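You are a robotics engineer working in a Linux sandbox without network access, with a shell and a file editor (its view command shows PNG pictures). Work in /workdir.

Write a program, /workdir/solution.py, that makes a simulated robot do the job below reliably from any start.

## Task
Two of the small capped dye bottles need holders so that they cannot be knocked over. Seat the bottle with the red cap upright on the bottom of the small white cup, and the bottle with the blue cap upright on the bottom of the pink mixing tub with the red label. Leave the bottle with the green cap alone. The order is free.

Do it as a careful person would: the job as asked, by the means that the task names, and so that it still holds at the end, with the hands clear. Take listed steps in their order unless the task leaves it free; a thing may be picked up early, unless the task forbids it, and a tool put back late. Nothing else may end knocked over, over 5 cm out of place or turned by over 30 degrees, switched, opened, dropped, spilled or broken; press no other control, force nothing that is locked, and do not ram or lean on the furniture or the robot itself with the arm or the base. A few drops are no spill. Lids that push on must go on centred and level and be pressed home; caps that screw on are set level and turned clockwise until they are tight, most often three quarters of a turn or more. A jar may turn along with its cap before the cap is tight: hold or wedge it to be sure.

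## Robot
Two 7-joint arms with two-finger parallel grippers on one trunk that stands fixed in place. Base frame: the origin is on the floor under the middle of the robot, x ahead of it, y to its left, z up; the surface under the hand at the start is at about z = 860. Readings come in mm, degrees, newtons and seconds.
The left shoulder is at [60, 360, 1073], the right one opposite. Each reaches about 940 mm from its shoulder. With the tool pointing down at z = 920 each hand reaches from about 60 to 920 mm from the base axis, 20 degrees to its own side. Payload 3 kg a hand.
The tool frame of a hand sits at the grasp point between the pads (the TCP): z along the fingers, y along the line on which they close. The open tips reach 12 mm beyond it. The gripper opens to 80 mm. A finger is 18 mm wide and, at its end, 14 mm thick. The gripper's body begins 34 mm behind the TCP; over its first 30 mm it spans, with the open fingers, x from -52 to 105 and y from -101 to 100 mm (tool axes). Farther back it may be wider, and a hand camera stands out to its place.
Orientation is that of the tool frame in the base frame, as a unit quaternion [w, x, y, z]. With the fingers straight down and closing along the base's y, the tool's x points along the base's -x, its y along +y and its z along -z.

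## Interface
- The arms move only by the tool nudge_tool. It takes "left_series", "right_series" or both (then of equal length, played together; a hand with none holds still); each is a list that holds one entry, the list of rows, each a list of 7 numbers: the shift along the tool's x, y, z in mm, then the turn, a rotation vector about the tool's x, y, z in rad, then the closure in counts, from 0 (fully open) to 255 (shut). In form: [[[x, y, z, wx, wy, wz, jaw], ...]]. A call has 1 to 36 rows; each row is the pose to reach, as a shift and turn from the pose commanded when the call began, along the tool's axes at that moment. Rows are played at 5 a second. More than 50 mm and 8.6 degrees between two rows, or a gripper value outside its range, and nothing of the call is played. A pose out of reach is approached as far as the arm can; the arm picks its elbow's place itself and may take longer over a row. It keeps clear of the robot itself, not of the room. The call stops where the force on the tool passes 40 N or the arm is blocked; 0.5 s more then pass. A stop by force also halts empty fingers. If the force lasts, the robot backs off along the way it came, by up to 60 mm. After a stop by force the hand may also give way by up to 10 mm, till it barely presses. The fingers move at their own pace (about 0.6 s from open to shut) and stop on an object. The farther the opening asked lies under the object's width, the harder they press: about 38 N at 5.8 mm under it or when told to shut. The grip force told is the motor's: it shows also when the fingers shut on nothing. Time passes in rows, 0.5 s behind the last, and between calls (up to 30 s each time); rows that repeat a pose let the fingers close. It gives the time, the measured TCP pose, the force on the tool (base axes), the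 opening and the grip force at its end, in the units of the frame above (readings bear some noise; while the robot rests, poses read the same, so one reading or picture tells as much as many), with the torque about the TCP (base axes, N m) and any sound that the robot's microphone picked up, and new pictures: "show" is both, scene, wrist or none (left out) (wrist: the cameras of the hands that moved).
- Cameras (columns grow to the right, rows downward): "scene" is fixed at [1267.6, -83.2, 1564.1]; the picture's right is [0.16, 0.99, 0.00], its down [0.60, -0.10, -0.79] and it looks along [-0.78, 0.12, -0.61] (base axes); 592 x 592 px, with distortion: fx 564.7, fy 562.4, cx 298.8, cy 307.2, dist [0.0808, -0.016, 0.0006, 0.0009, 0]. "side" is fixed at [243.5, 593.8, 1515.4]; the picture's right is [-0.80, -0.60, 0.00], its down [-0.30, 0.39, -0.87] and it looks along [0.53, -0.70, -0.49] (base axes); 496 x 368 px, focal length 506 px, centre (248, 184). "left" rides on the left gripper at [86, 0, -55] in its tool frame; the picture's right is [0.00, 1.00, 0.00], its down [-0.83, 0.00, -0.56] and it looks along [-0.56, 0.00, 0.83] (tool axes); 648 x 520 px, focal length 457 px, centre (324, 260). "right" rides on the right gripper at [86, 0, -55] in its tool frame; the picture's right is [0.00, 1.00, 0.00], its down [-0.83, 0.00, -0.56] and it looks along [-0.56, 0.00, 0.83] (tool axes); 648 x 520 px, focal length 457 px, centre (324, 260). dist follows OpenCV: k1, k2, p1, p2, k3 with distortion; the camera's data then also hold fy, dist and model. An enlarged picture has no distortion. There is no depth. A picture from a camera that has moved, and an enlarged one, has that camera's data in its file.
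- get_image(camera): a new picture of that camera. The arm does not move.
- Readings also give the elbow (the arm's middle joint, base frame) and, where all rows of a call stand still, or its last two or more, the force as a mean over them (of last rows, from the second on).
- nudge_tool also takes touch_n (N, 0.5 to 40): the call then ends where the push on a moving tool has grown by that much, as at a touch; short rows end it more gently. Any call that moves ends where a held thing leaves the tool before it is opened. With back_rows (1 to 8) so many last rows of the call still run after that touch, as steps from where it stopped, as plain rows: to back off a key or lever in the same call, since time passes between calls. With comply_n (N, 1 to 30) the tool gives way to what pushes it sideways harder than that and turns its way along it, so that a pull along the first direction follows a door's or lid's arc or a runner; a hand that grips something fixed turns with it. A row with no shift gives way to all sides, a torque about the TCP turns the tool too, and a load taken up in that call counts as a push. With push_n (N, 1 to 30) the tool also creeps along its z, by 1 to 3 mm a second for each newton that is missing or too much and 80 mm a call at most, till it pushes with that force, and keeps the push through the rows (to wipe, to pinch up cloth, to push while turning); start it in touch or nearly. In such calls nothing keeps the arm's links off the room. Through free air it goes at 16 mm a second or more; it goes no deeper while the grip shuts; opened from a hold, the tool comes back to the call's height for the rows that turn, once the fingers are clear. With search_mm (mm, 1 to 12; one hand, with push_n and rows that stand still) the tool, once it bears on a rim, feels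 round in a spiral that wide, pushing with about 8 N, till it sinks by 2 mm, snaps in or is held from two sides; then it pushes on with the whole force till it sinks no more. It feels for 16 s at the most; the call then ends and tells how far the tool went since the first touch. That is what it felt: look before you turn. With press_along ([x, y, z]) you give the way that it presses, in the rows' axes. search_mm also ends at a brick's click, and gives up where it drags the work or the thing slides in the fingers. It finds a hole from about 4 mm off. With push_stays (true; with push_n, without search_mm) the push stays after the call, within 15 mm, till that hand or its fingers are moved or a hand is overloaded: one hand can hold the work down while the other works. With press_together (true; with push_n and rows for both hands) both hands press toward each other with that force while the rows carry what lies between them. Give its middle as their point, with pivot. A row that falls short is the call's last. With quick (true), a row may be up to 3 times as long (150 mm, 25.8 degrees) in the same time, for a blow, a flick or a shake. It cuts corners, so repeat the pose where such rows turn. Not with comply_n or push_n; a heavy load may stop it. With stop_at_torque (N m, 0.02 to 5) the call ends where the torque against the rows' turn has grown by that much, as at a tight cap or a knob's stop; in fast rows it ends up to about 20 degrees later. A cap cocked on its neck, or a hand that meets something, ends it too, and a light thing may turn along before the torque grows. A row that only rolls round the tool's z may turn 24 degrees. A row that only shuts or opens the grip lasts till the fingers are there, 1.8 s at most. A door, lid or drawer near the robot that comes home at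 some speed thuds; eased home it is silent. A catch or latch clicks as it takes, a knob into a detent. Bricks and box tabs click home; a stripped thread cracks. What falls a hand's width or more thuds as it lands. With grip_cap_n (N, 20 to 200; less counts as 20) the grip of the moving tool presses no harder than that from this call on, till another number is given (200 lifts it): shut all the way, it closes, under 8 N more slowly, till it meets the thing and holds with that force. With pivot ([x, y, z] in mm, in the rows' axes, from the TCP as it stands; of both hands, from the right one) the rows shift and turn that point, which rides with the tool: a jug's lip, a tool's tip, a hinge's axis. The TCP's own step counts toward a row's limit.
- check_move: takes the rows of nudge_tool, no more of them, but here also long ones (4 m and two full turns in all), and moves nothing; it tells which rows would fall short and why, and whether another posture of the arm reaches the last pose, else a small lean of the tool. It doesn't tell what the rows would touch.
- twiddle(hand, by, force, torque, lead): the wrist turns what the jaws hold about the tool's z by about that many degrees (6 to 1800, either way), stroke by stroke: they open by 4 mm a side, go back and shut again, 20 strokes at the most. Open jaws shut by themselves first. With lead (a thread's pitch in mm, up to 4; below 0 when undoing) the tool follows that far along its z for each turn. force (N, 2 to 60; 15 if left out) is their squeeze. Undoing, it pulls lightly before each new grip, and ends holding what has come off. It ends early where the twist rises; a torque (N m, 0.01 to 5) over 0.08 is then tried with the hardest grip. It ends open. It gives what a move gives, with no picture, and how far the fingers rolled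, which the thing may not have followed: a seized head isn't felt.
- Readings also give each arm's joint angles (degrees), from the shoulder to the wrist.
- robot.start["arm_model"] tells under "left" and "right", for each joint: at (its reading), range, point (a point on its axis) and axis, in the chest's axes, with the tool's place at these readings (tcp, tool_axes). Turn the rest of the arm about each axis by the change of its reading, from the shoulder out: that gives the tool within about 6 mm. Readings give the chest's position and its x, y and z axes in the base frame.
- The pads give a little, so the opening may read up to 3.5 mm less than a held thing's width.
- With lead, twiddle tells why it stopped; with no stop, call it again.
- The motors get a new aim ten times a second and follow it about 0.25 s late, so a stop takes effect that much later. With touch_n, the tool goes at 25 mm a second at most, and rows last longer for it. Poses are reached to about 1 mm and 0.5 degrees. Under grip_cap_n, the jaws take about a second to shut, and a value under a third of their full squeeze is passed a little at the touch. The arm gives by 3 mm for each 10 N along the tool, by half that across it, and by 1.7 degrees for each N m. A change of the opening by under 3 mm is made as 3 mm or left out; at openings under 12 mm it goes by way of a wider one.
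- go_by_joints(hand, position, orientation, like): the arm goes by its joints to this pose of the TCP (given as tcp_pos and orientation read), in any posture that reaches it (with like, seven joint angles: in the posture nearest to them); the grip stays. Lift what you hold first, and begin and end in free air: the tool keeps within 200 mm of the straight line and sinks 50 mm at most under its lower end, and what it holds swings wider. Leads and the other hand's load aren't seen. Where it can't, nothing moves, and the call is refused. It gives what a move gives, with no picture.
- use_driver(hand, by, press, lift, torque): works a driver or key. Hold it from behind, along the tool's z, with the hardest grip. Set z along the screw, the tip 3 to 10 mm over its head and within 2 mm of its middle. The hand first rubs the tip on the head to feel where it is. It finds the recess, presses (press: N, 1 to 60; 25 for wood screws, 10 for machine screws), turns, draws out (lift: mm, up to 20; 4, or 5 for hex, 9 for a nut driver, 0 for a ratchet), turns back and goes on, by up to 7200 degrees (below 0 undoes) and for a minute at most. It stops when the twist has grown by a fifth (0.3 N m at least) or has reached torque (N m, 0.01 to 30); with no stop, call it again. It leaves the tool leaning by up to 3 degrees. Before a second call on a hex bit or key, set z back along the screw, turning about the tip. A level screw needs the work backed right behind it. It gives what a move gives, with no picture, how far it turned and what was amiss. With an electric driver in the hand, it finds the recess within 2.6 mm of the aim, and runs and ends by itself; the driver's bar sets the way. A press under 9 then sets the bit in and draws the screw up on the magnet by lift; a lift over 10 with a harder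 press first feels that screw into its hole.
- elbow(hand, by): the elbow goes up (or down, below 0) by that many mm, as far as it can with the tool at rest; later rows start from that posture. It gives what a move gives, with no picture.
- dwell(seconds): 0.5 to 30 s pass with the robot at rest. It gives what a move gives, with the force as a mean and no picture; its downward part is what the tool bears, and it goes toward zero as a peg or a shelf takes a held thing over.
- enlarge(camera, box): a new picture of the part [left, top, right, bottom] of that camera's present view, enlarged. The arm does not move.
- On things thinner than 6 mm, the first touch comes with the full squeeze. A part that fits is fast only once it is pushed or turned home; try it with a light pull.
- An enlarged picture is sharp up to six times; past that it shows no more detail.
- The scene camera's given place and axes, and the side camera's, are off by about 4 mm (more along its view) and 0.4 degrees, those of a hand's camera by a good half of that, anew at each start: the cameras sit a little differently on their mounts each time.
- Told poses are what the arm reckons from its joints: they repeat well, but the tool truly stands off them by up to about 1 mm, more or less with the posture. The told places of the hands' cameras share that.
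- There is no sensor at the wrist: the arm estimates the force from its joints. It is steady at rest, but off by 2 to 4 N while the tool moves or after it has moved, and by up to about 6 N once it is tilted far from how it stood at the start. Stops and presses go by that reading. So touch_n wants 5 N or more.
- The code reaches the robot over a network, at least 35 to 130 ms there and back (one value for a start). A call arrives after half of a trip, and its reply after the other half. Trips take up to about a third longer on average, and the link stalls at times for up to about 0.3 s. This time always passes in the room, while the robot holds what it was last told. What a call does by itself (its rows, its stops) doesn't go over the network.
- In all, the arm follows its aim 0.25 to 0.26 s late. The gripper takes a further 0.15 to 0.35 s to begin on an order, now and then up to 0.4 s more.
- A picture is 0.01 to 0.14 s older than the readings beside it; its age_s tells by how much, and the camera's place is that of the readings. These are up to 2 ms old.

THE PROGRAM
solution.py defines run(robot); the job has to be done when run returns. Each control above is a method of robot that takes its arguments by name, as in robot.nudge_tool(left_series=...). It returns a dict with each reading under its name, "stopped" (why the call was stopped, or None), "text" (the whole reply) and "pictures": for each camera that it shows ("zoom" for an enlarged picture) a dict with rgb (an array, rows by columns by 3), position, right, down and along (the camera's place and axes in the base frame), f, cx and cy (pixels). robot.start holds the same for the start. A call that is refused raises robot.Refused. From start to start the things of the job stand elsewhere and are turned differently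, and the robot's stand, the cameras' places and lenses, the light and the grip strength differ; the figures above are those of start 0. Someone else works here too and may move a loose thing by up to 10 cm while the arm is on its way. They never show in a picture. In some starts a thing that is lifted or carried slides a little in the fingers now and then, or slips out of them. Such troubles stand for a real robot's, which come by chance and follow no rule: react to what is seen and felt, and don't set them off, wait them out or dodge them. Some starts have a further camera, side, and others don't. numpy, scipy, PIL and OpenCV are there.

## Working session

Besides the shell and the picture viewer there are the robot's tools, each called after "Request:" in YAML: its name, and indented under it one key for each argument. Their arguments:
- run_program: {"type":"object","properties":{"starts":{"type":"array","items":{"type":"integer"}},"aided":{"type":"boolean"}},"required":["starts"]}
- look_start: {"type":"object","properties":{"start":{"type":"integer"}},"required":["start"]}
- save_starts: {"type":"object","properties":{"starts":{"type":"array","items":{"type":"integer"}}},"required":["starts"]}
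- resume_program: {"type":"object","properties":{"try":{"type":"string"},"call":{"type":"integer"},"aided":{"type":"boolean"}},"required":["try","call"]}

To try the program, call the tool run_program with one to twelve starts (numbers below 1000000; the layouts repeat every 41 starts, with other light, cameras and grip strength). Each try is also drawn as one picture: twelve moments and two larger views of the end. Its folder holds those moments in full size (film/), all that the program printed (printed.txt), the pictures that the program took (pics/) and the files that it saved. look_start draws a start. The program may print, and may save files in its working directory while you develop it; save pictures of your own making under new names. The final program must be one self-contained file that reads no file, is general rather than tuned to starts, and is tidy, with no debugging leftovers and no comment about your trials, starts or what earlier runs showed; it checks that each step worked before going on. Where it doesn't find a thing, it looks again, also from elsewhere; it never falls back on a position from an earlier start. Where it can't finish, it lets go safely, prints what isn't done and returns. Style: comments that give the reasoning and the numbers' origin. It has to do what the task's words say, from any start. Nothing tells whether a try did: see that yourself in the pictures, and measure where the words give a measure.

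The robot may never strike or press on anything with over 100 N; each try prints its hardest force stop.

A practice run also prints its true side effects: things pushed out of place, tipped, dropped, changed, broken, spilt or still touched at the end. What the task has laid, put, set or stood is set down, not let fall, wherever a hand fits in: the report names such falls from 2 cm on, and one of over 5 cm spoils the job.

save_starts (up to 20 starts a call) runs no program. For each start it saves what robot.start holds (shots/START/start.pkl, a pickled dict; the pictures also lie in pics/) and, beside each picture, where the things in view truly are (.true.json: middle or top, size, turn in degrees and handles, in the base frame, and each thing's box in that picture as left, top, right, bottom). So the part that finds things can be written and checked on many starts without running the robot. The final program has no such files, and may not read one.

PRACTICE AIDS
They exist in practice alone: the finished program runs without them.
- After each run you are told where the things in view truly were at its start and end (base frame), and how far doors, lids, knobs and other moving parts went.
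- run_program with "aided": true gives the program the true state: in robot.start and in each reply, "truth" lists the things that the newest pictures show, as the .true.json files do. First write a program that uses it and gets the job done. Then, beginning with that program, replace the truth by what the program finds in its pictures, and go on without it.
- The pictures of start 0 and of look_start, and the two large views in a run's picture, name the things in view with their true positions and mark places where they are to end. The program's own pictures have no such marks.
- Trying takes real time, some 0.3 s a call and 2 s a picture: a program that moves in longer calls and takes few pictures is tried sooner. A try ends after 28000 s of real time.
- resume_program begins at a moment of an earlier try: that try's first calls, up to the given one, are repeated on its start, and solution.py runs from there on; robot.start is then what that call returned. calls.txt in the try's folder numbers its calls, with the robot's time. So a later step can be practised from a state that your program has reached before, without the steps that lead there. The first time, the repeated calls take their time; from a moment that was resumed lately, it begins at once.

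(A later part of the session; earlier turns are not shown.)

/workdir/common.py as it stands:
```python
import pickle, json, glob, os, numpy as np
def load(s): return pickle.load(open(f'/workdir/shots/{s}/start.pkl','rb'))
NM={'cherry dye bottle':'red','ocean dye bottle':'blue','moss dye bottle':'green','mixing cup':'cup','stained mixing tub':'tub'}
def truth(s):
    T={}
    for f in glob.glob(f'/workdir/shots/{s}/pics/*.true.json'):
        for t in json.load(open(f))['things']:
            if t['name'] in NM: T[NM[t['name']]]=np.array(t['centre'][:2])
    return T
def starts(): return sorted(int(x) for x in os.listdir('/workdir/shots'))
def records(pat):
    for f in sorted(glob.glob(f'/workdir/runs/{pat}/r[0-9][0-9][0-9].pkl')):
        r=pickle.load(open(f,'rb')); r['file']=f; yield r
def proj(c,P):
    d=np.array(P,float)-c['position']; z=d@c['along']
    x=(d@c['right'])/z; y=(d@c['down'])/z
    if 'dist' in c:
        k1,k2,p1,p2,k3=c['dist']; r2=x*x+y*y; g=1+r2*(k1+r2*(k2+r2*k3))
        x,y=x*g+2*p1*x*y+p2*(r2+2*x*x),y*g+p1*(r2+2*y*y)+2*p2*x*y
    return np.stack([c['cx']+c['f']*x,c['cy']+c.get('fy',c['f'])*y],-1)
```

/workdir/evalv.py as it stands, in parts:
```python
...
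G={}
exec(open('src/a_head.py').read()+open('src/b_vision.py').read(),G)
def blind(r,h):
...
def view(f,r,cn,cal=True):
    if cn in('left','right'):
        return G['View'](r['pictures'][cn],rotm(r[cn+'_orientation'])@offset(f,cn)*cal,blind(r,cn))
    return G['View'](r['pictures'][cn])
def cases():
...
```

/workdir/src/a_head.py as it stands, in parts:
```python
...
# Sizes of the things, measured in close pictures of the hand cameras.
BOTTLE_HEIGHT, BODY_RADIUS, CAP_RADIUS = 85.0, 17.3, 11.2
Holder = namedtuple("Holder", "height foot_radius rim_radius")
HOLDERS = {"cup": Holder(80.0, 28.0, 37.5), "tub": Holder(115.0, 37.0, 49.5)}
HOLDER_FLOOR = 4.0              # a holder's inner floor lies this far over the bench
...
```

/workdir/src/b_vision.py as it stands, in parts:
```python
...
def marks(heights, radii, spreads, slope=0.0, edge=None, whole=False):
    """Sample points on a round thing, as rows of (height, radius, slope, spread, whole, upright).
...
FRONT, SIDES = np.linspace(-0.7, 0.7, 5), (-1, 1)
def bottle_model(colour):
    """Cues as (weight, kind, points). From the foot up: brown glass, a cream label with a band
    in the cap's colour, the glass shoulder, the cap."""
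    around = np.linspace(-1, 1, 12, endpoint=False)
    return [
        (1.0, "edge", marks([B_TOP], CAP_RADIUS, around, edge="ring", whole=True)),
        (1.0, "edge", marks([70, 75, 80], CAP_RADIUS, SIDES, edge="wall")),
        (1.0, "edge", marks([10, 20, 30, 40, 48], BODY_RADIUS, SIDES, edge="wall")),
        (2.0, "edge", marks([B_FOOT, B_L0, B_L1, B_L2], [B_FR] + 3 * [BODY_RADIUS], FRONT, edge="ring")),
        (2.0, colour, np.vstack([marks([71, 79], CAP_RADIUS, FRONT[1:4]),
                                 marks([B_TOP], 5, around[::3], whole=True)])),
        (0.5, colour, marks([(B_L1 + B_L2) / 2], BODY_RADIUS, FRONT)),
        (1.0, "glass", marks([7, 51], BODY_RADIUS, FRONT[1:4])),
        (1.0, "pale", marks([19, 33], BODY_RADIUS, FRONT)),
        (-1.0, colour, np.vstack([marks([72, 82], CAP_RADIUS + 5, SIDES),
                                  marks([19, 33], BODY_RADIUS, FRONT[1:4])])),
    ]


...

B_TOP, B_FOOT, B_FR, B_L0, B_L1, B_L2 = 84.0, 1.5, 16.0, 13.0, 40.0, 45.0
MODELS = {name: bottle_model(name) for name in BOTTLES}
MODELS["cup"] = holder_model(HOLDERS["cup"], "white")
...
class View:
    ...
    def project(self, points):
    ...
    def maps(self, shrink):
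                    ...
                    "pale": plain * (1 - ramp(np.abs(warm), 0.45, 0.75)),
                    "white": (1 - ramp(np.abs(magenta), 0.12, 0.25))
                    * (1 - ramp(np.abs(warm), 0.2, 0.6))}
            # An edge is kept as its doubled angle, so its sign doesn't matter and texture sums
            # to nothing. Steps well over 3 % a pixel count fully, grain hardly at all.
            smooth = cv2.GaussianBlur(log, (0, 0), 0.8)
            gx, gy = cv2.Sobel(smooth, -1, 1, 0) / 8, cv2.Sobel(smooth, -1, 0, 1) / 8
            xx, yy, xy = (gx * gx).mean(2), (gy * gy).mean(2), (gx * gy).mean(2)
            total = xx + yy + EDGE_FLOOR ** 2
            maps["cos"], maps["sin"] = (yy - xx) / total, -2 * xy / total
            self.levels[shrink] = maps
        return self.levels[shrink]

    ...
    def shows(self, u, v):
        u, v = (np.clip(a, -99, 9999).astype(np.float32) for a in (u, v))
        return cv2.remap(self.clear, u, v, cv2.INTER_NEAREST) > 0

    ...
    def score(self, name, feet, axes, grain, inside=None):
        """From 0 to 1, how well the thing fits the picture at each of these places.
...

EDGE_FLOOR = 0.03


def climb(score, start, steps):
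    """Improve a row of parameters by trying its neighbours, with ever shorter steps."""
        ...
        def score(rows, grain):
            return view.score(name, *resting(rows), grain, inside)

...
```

```bash
cd /workdir && cat > tune.py <<'EOF'
from evalv import *
R=pickle.load(open('evalv.pkl','rb'))
good={(r['f'],r['cam'],r['n']):r for r in R if r['R'] is not None and r['score']>.72 and np.linalg.norm(r['err'])<10 and r['dist']<330}
D={'b':[],'cup':[],'tub':[]}
for f,cn,tag,r,T in cases():
    v=None
    for n in T:
        if (f,cn,n) in good:
            v=v or view(f,r,cn); D['b' if n in('red','blue','green') else n].append((v,n,T[n],good[f,cn,n]['pos']))
print({k:len(v) for k,v in D.items()})
def remake():
    for n in('red','blue','green'): G['MODELS'][n]=G['bottle_model'](n)
    G['MODELS']['cup']=G['holder_model'](G['Holder'](*P['cup']),'white'); G['MODELS']['tub']=G['holder_model'](G['Holder'](*P['tub']),'pink')
off=G['grid'](np.arange(-3,3.1,.5),np.arange(-3,3.1,.5))
def ev(k):
    out=[];E=[]
    for v,n,T,pos in D[k]:
        feet=np.c_[pos[:2]+off,np.full(len(off),860.)]
        sc=v.score(n,feet,np.tile([0,0,1.],(len(off),1)),.8); out.append(sc.max())
        d=T-v.eye[:2]; d/=np.linalg.norm(d); E.append((feet[sc.argmax(),:2]-T)@d)
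    return np.mean(out),np.mean(E),np.std(E)
P={'cup':[80,28,37.5],'tub':[115,37,49.5]}
for k in('cup','tub'):
    remake(); best=ev(k); print(k,best)
    for st in(1,.5,.25):
        for i in range(3):
            for s in(st,-st):
                while True:
                    P[k][i]+=s; remake(); e=ev(k)
                    if e[0]>best[0]+3e-4: best=e
                    else: P[k][i]-=s; break
        print(P[k],best)
remake(); best=ev('b'); print(best)
K=['B_TOP','B_FOOT','B_FR','B_L0','B_L1','B_L2','CAP_RADIUS','BODY_RADIUS']
for st in(1,.5,.25):
    for i in K:
        for s in(st,-st):
            while True:
                G[i]+=s; remake(); e=ev('b')
                if e[0]>best[0]+3e-4: best=e
                else: G[i]-=s; break
    print({i:G[i] for i in K},best)
EOF
time python3 tune.py
```

```text
{'b': 51, 'cup': 19, 'tub': 16}
cup (np.float64(0.8367953974559894), np.float64(-1.5712717943479935), np.float64(0.7459791084243536))
[83, 29, 37.5] (np.float64(0.8990622496234665), np.float64(-1.8346795161201026), np.float64(0.9511552640516465))
[82.5, 29.5, 37.5] (np.float64(0.9033938716774181), np.float64(-1.4623860685163574), np.float64(0.8507638520350166))
[82.0, 30.0, 37.5] (np.float64(0.9059303933700119), np.float64(-1.0948491992356946), np.float64(0.773743896501794))
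tub (np.float64(0.8625906856514332), np.float64(-1.2114174367240915), np.float64(1.1597898170574892))
[117, 38, 48.5] (np.float64(0.8785015752578678), np.float64(-1.8188042790878907), np.float64(0.7920268658631248))
[118.0, 37.5, 48.5] (np.float64(0.8846918096723386), np.float64(-2.301066389619553), np.float64(0.8648769261659144))
[118.0, 37.75, 48.5] (np.float64(0.8858181246734832), np.float64(-2.237945466480039), np.float64(0.8625491482967909))
(np.float64(0.829365875533017), np.float64(1.4534876436982114), np.float64(1.2137690583165857))
{'B_TOP': 81.0, 'B_FOOT': 7.5, 'B_FR': 16.0, 'B_L0': 11.0, 'B_L1': 40.0, 'B_L2': 46.0, 'CAP_RADIUS': 11.2, 'BODY_RADIUS': 17.3} (np.float64(0.886785024536904), np.float64(1.8493888096597981), np.float64(1.404374390006987))
{'B_TOP': 81.5, 'B_FOOT': 7.5, 'B_FR': 16.0, 'B_L0': 11.0, 'B_L1': 40.0, 'B_L2': 46.5, 'CAP_RADIUS': 10.7, 'BODY_RADIUS': 17.3} (np.float64(0.8895889516527098), np.float64(1.6115926288358517), np.float64(1.3284202084019583))
{'B_TOP': 81.5, 'B_FOOT': 7.5, 'B_FR': 16.0, 'B_L0': 11.0, 'B_L1': 40.0, 'B_L2': 46.5, 'CAP_RADIUS': 10.95, 'BODY_RADIUS': 17.3} (np.float64(0.8904960482312074), np.float64(1.6628511970622386), np.float64(1.334678559146235))
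real	0m15.302s
user	0m15.028s
sys	0m0.448s
```

```bash
cd /workdir && cat > over.py <<'EOF'
from evalv import *
R=pickle.load(open('evalv.pkl','rb'))
good={(r['f'],r['cam'],r['n']):r for r in R if r['R'] is not None and r['score']>.72 and np.linalg.norm(r['err'])<10 and r['dist']<260}
tiles=[];cnt={}
for f,cn,tag,r,T in cases():
    for n in T:
        if (f,cn,n) in good and cnt.get(n,0)<2 and n!='green' and 'start1' in f:
            cnt[n]=cnt.get(n,0)+1
            v=view(f,r,cn); a=np.linspace(0,2*np.pi,40)
            rings={'cup':[(0,28),(80,37.5)],'tub':[(0,37),(115,49.5)]}.get(n,[(0,17.3),(13,17.3),(40,17.3),(45,17.3),(85,11.2)])
            P=np.vstack([np.c_[T[n][0]+rr*np.cos(a),T[n][1]+rr*np.sin(a),860+h+0*a] for h,rr in rings])
            u,w=v.project(P); c=np.array([(u.min()+u.max())/2,(w.min()+w.max())/2]); s=max(np.ptp(u),np.ptp(w))*.6
            k=400/(2*s); M=np.array([[k,0,-k*(c[0]-s-.5)-.5],[0,k,-k*(c[1]-s-.5)-.5]])
            im=cv2.warpAffine(r['pictures'][cn]['rgb'],M,(400,400),flags=cv2.INTER_CUBIC)
            for x,y in zip(u,w): cv2.circle(im,(int(k*(x-c[0]+s)),int(k*(y-c[1]+s))),1,(0,255,0),-1)
            tiles.append(im)
cv2.imwrite('view/over.png',np.vstack([np.hstack(tiles[:4]),np.hstack(tiles[4:8])])[...,::-1])
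EOF
python3 over.py
```

```text
(no output)
```

View /workdir/view/over.png

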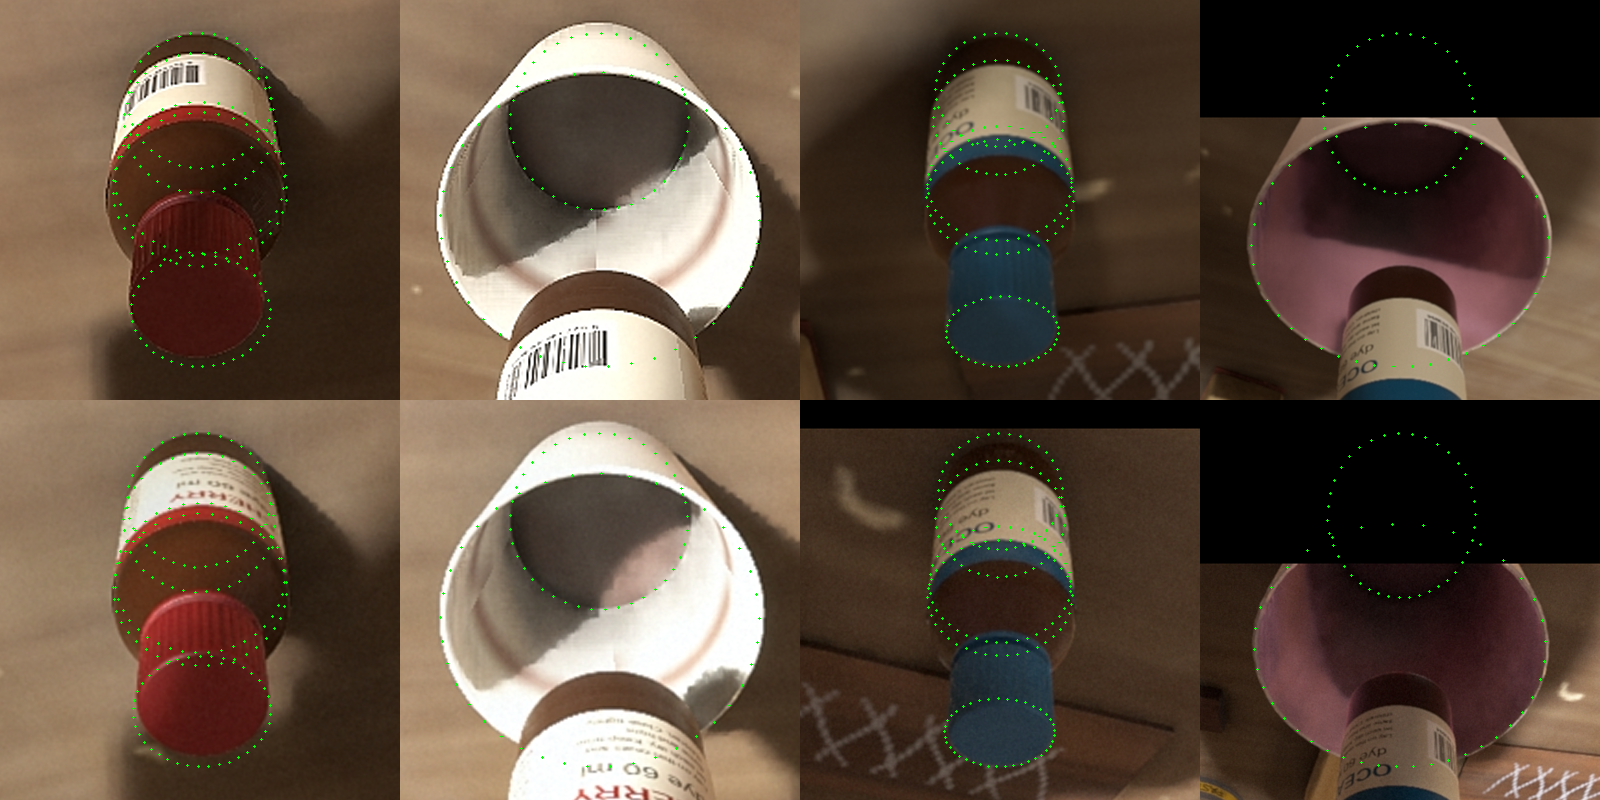

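```bash
cd /workdir && python3 - <<'EOF'
s=open('tune.py').read()
s=s.replace("    return np.mean(out),np.mean(E),np.std(E)","    return np.mean(out)-.02*abs(np.mean(E)),np.mean(E),np.std(E)")
s=s.replace("P={'cup':[80,28,37.5],'tub':[115,37,49.5]}","P={'cup':[80,30.5,37],'tub':[115,38,49]}; G.update(B_FOOT=.5,B_FR=17,B_L0=11,B_L1=38.5,B_L2=44,B_TOP=83.5)")
s=s.replace("        for i in range(3):","        for i in (1,2):").replace("K=['B_TOP','B_FOOT','B_FR',","K=['B_TOP',")
open('tune.py','w').write(s)
EOF
python3 tune.py
```

```text
{'b': 51, 'cup': 19, 'tub': 16}
cup (np.float64(0.8759786438283661), np.float64(-0.4141792425275554), np.float64(0.4908360178736317))
[80, 30.5, 38] (np.float64(0.9117266348199159), np.float64(0.042572671087270815), np.float64(0.45683840367874934))
[80, 30.5, 38.0] (np.float64(0.9117266348199159), np.float64(0.042572671087270815), np.float64(0.45683840367874934))
[80, 30.5, 38.0] (np.float64(0.9117266348199159), np.float64(0.042572671087270815), np.float64(0.45683840367874934))
tub (np.float64(0.853679578207695), np.float64(-0.7763180741985989), np.float64(0.9352455147379203))
[115, 39, 50] (np.float64(0.8802400512219817), np.float64(-0.28133989026595796), np.float64(0.8003280672035007))
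[115, 39.5, 49.5] (np.float64(0.8912886499119427), np.float64(0.007218885450448999), np.float64(0.5830915552257674))
[115, 39.5, 49.5] (np.float64(0.8912886499119427), np.float64(0.007218885450448999), np.float64(0.5830915552257674))
(np.float64(0.7924509802086157), np.float64(1.7112152056045744), np.float64(1.5510110606420378))
{'B_TOP': 81.5, 'B_L0': 11, 'B_L1': 43.5, 'B_L2': 43, 'CAP_RADIUS': 11.2, 'BODY_RADIUS': 16.3} (np.float64(0.8491334658839857), np.float64(0.28454534952872423), np.float64(0.7454578236910272))
{'B_TOP': 83.0, 'B_L0': 12.0, 'B_L1': 43.5, 'B_L2': 43.0, 'CAP_RADIUS': 10.7, 'BODY_RADIUS': 16.3} (np.float64(0.8764209369975532), np.float64(-0.08305666144258214), np.float64(0.6992845099208899))
{'B_TOP': 83.0, 'B_L0': 12.0, 'B_L1': 43.0, 'B_L2': 43.0, 'CAP_RADIUS': 10.7, 'BODY_RADIUS': 16.3} (np.float64(0.8781430541695366), np.float64(-0.03426848979742305), np.float64(0.6972192281150758))
```

```bash
cd /workdir && cat > prof.py <<'EOF'
from evalv import *
R=pickle.load(open('evalv.pkl','rb'))
good={(r['f'],r['cam'],r['n']):r for r in R if r['R'] is not None and r['score']>.72 and np.linalg.norm(r['err'])<10 and r['dist']<330 and r['n'] in('red','blue')}
hs=np.arange(-6,62,1.); out={'red':[],'blue':[]}
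for f,cn,tag,r,T in cases():
    for n in T:
        if (f,cn,n) in good:
            v=view(f,r,cn); d=v.eye[:2]-T[n]; d/=np.linalg.norm(d)
            P=np.c_[np.tile(T[n]+16.4*d,(len(hs),1)),860+hs]; u,w=v.project(P)
            out[n].append(cv2.remap(r['pictures'][cn]['rgb'],(u-.5).astype('f4')[None],(w-.5).astype('f4')[None],cv2.INTER_LINEAR)[0])
im=np.array(out['red']+out['blue']); im=cv2.resize(im,None,fx=14,fy=10,interpolation=cv2.INTER_NEAREST)
for h in range(0,61,5): x=int((h+6.5)*14); cv2.line(im,(x,0),(x,8),(0,255,0)); cv2.putText(im,str(h),(x,20),0,.4,(0,255,0))
cv2.imwrite('view/prof.png',im[...,::-1])
EOF
python3 prof.py
```

```text
(no output)
```

View /workdir/view/prof.png

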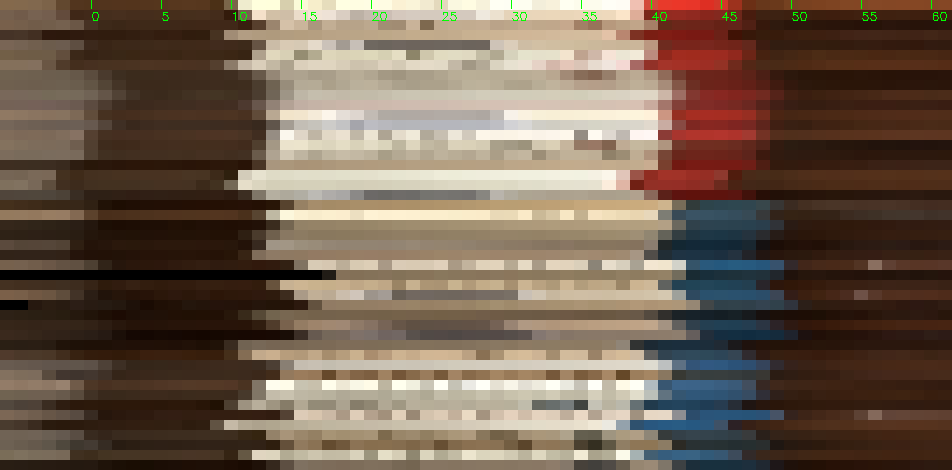

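```bash
cd /workdir && python3 - <<'EOF'
s=open('tune.py').read()
s=s.replace("B_FOOT=.5,B_FR=17,B_L0=11,B_L1=38.5,B_L2=44,B_TOP=83.5","B_FOOT=0,B_FR=16.5,B_L0=12,B_L1=41,B_L2=47.5,B_TOP=83.5,BODY_RADIUS=16.5,CAP_RADIUS=10.8")
s=s.replace("for k in('cup','tub'):","for k in():").replace("for st in(1,.5,.25):\n    for i in K","for st in(.5,.25):\n    for i in K")
open('tune.py','w').write(s)
EOF
python3 tune.py; python3 - <<'EOF'
import json,glob
for t in json.load(open('/workdir/shots/0/pics/000_scene.true.json'))['things'] if glob.glob('/workdir/shots/0/pics/000_scene.true.json') else json.load(open(glob.glob('/workdir/shots/0/pics/*scene*.true.json')[0]))['things']: print(t)
EOF
```

```text
{'b': 51, 'cup': 19, 'tub': 16}
(np.float64(0.8792756834976628), np.float64(0.03456437159317541), np.float64(0.823511544355573))
{'B_TOP': 83.5, 'B_L0': 12.5, 'B_L1': 41.0, 'B_L2': 47.5, 'CAP_RADIUS': 10.8, 'BODY_RADIUS': 16.5} (np.float64(0.8799474147205556), np.float64(0.011140456569325588), np.float64(0.841782976844909))
{'B_TOP': 83.5, 'B_L0': 12.5, 'B_L1': 41.0, 'B_L2': 47.5, 'CAP_RADIUS': 10.8, 'BODY_RADIUS': 16.5} (np.float64(0.8799474147205556), np.float64(0.011140456569325588), np.float64(0.841782976844909))
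{'name': 'cherry dye bottle', 'centre': [781.0, -20.0, 902.0], 'size': [35.0, 35.0, 85.0], 'yaw': -161.0, 'tilt': 0, 'foot_top_z': [860.0, 945.0], 'box': [276, 446, 301, 500]}
{'name': 'mixing cup', 'centre': [674.0, 97.0, 900.0], 'size': [76.0, 74.0, 80.0], 'yaw': -166.0, 'tilt': 0, 'foot_top_z': [860.0, 940.0], 'box': [329, 371, 380, 438]}
{'name': 'ocean dye bottle', 'centre': [828.0, 84.0, 902.0], 'size': [35.0, 35.0, 85.0], 'yaw': 89.0, 'tilt': 0, 'foot_top_z': [860.0, 945.0], 'box': [356, 464, 385, 520]}
{'name': 'stained mixing tub', 'centre': [664.0, -143.0, 918.0], 'size': [100.0, 98.0, 115.0], 'yaw': 62.0, 'tilt': 0, 'foot_top_z': [860.0, 975.0], 'box': [158, 362, 228, 458]}
{'name': 'moss dye bottle', 'centre': [700.0, -277.0, 902.0], 'size': [35.0, 35.0, 85.0], 'yaw': -90.0, 'tilt': 0, 'foot_top_z': [860.0, 945.0], 'box': [89, 425, 122, 478]}
```

```bash
cd /workdir && python3 - <<'EOF'
s=open('src/a_head.py').read()
s=s.replace("BOTTLE_HEIGHT, BODY_RADIUS, CAP_RADIUS = 85.0, 17.3, 11.2","BOTTLE_HEIGHT, BODY_RADIUS, CAP_RADIUS = 84.0, 16.5, 10.8")
s=s.replace("Holder(80.0, 28.0, 37.5), \"tub\": Holder(115.0, 37.0, 49.5)","Holder(80.0, 30.5, 38.0), \"tub\": Holder(115.0, 39.5, 49.5)")
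open('src/a_head.py','w').write(s)
s=open('src/b_vision.py').read()
s=s.replace("marks([B_TOP], CAP_RADIUS","marks([83.5], CAP_RADIUS").replace("marks([B_TOP], 5","marks([83.5], 5")
s=s.replace("marks([B_FOOT, B_L0, B_L1, B_L2], [B_FR] + 3 * [BODY_RADIUS], FRONT","marks([0, 12.5, 41, 47.5], BODY_RADIUS, FRONT")
s=s.replace("marks([(B_L1 + B_L2) / 2]","marks([44]").replace("marks([7, 51]","marks([7, 52]")
s=s.replace("B_TOP, B_FOOT, B_FR, B_L0, B_L1, B_L2 = 84.0, 1.5, 16.0, 13.0, 40.0, 45.0\n","")
s=s.replace("EDGE_FLOOR ** 2","0.03 ** 2").replace("EDGE_FLOOR = 0.03\n\n\n","")
open('src/b_vision.py','w').write(s)
EOF
cat > evalo.py <<'EOF'
from evalv import *
for r in records('00[567]_*'):
    f=r['file'][14:-4]
    if r['tag']=='lost':
        for n in('red','blue'):
            t=r['all'][n]
            if t['tilt']>10:
                for cn in r['pictures']:
                    v=view(f,r,cn); t0=time.time(); s=G['search'](v,n,np.array(t['centre'][:2])-150,np.array(t['centre'][:2])+150,tilts=(94,)); s0=G['search'](v,n,(500,-700),(980,700))
                    if s: print(f,cn,n,t['centre'],t['tilt'],t['yaw'],'|',round(s.score,2),(s.foot+42.5*s.axis).round(1),round(np.degrees(np.arctan2(s.axis[1],s.axis[0]))),'upright',s0 and round(s0.score,2),round(time.time()-t0,2))
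    if r['tag'] in('end','off'):
        o=[]
        for b,h in(('red','cup'),('blue','tub')):
            t=r['all'][b]; c=np.array(r['all'][h]['centre'])
            if t['foot_top_z'][0] not in(863,864,865) : continue
            for cn in r['pictures']:
                v=view(f,r,cn); u=v.project(np.r_[c[:2],940]);
                if not v.shows(np.array([[u[0]]]),np.array([[u[1]]]))[0,0]: continue
                sh=G['search'](v,h,c-30,c+30)
                s=G['search'](v,b,c-40,c+40,floor=864,inside=(sh.foot,G['HOLDERS'][h]))
                o.append(f"{cn[:2]} {h} {sh.score:.2f} {np.linalg.norm(sh.foot[:2]-c[:2]):.0f} {b} "+(f"{s.score:.2f} {np.linalg.norm(s.foot[:2]-t['centre'][:2]):.0f}" if s else '-'))
        print(f,r['tag'],' | '.join(o))
EOF
python3 evalo.py
```

```text
005_start0/r008 off ri cup 0.71 1 red 0.87 1
005_start0/r014 off le tub 0.88 1 blue 0.55 3
005_start0/r015 end sc cup 0.67 2 red 0.44 1 | le cup 0.80 1 red 0.73 3 | sc tub 0.86 1 blue 0.36 2 | ri tub 0.83 1 blue 0.69 4
005_start1/r008 off le cup 0.85 1 red 0.80 0
005_start1/r014 off ri tub 0.88 1 blue 0.41 2
005_start1/r015 end sc cup 0.62 4 red 0.33 2 | le cup 0.77 3 red 0.70 2 | sc tub 0.88 4 blue 0.49 5 | ri tub 0.90 2 blue 0.57 3
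005_start2/r008 off le cup 0.84 0 red 0.85 1
005_start2/r014 off ri tub 0.91 1 blue 0.54 3
005_start2/r015 end sc cup 0.73 7 red 0.53 8 | le cup 0.84 2 red 0.79 3 | sc tub 0.86 8 blue 0.44 9 | ri tub 0.92 2 blue 0.59 1
005_start3/r008 off ri cup 0.89 1 red 0.82 0
005_start3/r014 off ri tub 0.90 0 blue 0.49 0
005_start3/r015 end sc cup 0.79 9 red 0.72 10 | ri cup 0.82 2 red 0.70 2 | le cup 0.84 5 red 0.63 3 | sc tub 0.91 11 blue 0.32 14 | ri tub 0.95 3 blue 0.38 0
005_start5/r008 off le cup 0.84 1 red 0.79 2
005_start5/r014 off ri tub 0.88 1 blue 0.44 2
005_start5/r015 end sc cup 0.78 7 red 0.53 10 | le cup 0.87 2 red 0.82 2 | sc tub 0.88 2 blue 0.69 2 | ri tub 0.92 3 blue 0.49 5
005_start9/r008 off le cup 0.84 1 red 0.83 2
005_start9/r014 off ri tub 0.85 1 blue 0.40 1
005_start9/r015 end sc cup 0.62 2 red 0.75 4 | le cup 0.76 1 red 0.67 1 | sc tub 0.85 1 blue 0.69 3 | ri tub 0.79 1 blue 0.49 2 | le tub 0.88 3 blue 0.39 4
006_start10/r008 off le cup 0.85 1 red 0.83 1
006_start10/r014 off ri tub 0.91 1 blue 0.39 3
006_start10/r015 end sc cup 0.69 4 red 0.62 4 | le cup 0.82 3 red 0.80 2 | sc tub 0.94 5 blue 0.61 5 | ri tub 0.83 3 blue 0.35 4
006_start11/r010 scene red [728.0, 158.0, 874.0] 94 -73.0 | 0.69 [718.8 156.4 873.5] 21 upright 0.3 0.12
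006_start11/r010 left red [728.0, 158.0, 874.0] 94 -73.0 | 0.78 [731.4 159.3 873.5] 20 upright 0.27 0.11
006_start11/r014 scene red [728.0, 158.0, 874.0] 94 -73.0 | 0.67 [718.1 157.1 873.5] 22 upright 0.3 0.12
006_start11/r014 right red [728.0, 158.0, 874.0] 94 -73.0 | 0.51 [729.6 157.8 873.5] 34 upright 0.29 0.11
006_start11/r014 scene blue [731.0, -245.0, 874.0] 94 176.0 | 0.32 [ 718.6 -207.6  873.5] -82 upright 0.25 0.12
006_start11/r014 right blue [731.0, -245.0, 874.0] 94 176.0 | 0.25 [ 741.8 -213.6  873.5] -95 upright 0.09 0.11
006_start11/r015 end 
006_start12/r008 off le cup 0.88 0 red 0.80 1
006_start12/r014 off ri tub 0.93 1 blue 0.53 3
006_start12/r015 end sc cup 0.73 10 red 0.54 11 | le cup 0.84 2 red 0.67 2 | sc tub 0.77 5 blue 0.60 6 | ri tub 0.93 1 blue 0.56 1
006_start13/r008 off le cup 0.87 0 red 0.79 0
006_start13/r014 off ri tub 0.92 1 blue 0.52 3
006_start13/r015 end sc cup 0.80 9 red 0.49 9 | le cup 0.84 2 red 0.76 2 | sc tub 0.91 7 blue 0.67 5 | ri tub 0.94 1 blue 0.75 3
006_start14/r008 off le cup 0.83 1 red 0.79 1
006_start14/r014 off ri cup 0.51 1 red 0.60 2 | ri tub 0.86 2 blue 0.70 2
006_start14/r015 end sc cup 0.78 7 red 0.63 10 | ri cup 0.66 3 red 0.57 3 | le cup 0.86 2 red 0.62 2 | sc tub 0.76 8 blue 0.65 10 | ri tub 0.56 3 blue 0.49 3 | le tub 0.81 1 blue 0.51 1
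006_start15/r008 off le cup 0.90 1 red 0.80 0
006_start15/r014 off le tub 0.89 1 blue 0.54 3
006_start15/r015 end sc cup 0.64 7 red 0.70 6 | le cup 0.85 5 red 0.72 7 | sc tub 0.87 6 blue 0.43 7 | ri tub 0.92 1 blue 0.76 1
006_start16/r008 off le cup 0.84 0 red 0.84 1
006_start16/r014 off le tub 0.82 1 blue 0.58 2
006_start16/r015 end sc cup 0.76 2 red 0.51 3 | le cup 0.87 0 red 0.81 0 | sc tub 0.88 6 blue 0.77 6 | ri tub 0.72 1 blue 0.59 2 | le tub 0.87 2 blue 0.53 4
006_start17/r006 scene red [837.0, 24.0, 874.0] 96 144.0 | 0.82 [843.   21.4 873.5] -128 upright 0.41 0.12
006_start17/r006 left red [837.0, 24.0, 874.0] 96 144.0 | 0.68 [834.7  22.9 873.5] -127 upright 0.25 0.11
006_start17/r012 off le tub 0.85 1 blue 0.57 3
006_start17/r013 end sc tub 0.84 7 blue 0.59 7 | ri tub 0.80 0 blue 0.58 1
006_start4/r008 off le cup 0.86 1 red 0.84 0
006_start4/r014 off ri tub 0.91 1 blue 0.72 1
006_start4/r015 end sc cup 0.77 15 red 0.57 18 | le cup 0.85 2 red 0.79 2 | sc tub 0.83 14 blue 0.64 15 | ri tub 0.86 3 blue 0.58 4
006_start6/r008 off le cup 0.84 0 red 0.75 2
006_start6/r014 off ri tub 0.93 1 blue 0.50 1
006_start6/r015 end sc cup 0.64 7 red - | ri cup 0.82 4 red 0.63 3 | le cup 0.83 5 red 0.59 6 | sc tub 0.90 6 blue 0.45 8 | ri tub 0.96 3 blue 0.41 2
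006_start7/r012 off le cup 0.89 1 red 0.77 1
006_start7/r016 scene blue [798.0, 134.0, 873.0] 93 112.0 | 0.67 [800.5 133.2 873.5] 27 upright 0.35 0.13
006_start7/r016 left blue [798.0, 134.0, 873.0] 93 112.0 | 0.86 [800.3 135.5 873.5] 25 upright 0.35 0.12
006_start7/r017 end sc cup 0.71 2 red 0.74 2 | le cup 0.82 4 red 0.75 4
006_start8/r008 off ri cup 0.86 1 red 0.87 1
006_start8/r014 off ri tub 0.92 1 blue 0.51 3
006_start8/r015 end sc cup 0.70 3 red 0.57 1 | ri cup 0.85 7 red 0.63 7 | le cup 0.86 2 red 0.64 2 | sc tub 0.89 1 blue 0.43 1 | ri tub 0.94 5 blue 0.48 6
```

```bash
cd /workdir && python3 - <<'EOF'
import pickle,cv2,numpy as np
T=[]
for f,c in(('005_start1/r014','right'),('006_start10/r014','right'),('005_start0/r014','left'),('006_start10/r015','right'),('006_start11/r014','right'),('006_start11/r014','scene')):
    r=pickle.load(open(f'runs/{f}.pkl','rb')); T.append(cv2.resize(r['pictures'][c]['rgb'],(648,520)))
cv2.imwrite('view/t.png',np.vstack([np.hstack(T[:3]),np.hstack(T[3:])])[...,::-1])
EOF
```

```text
(no output)
```

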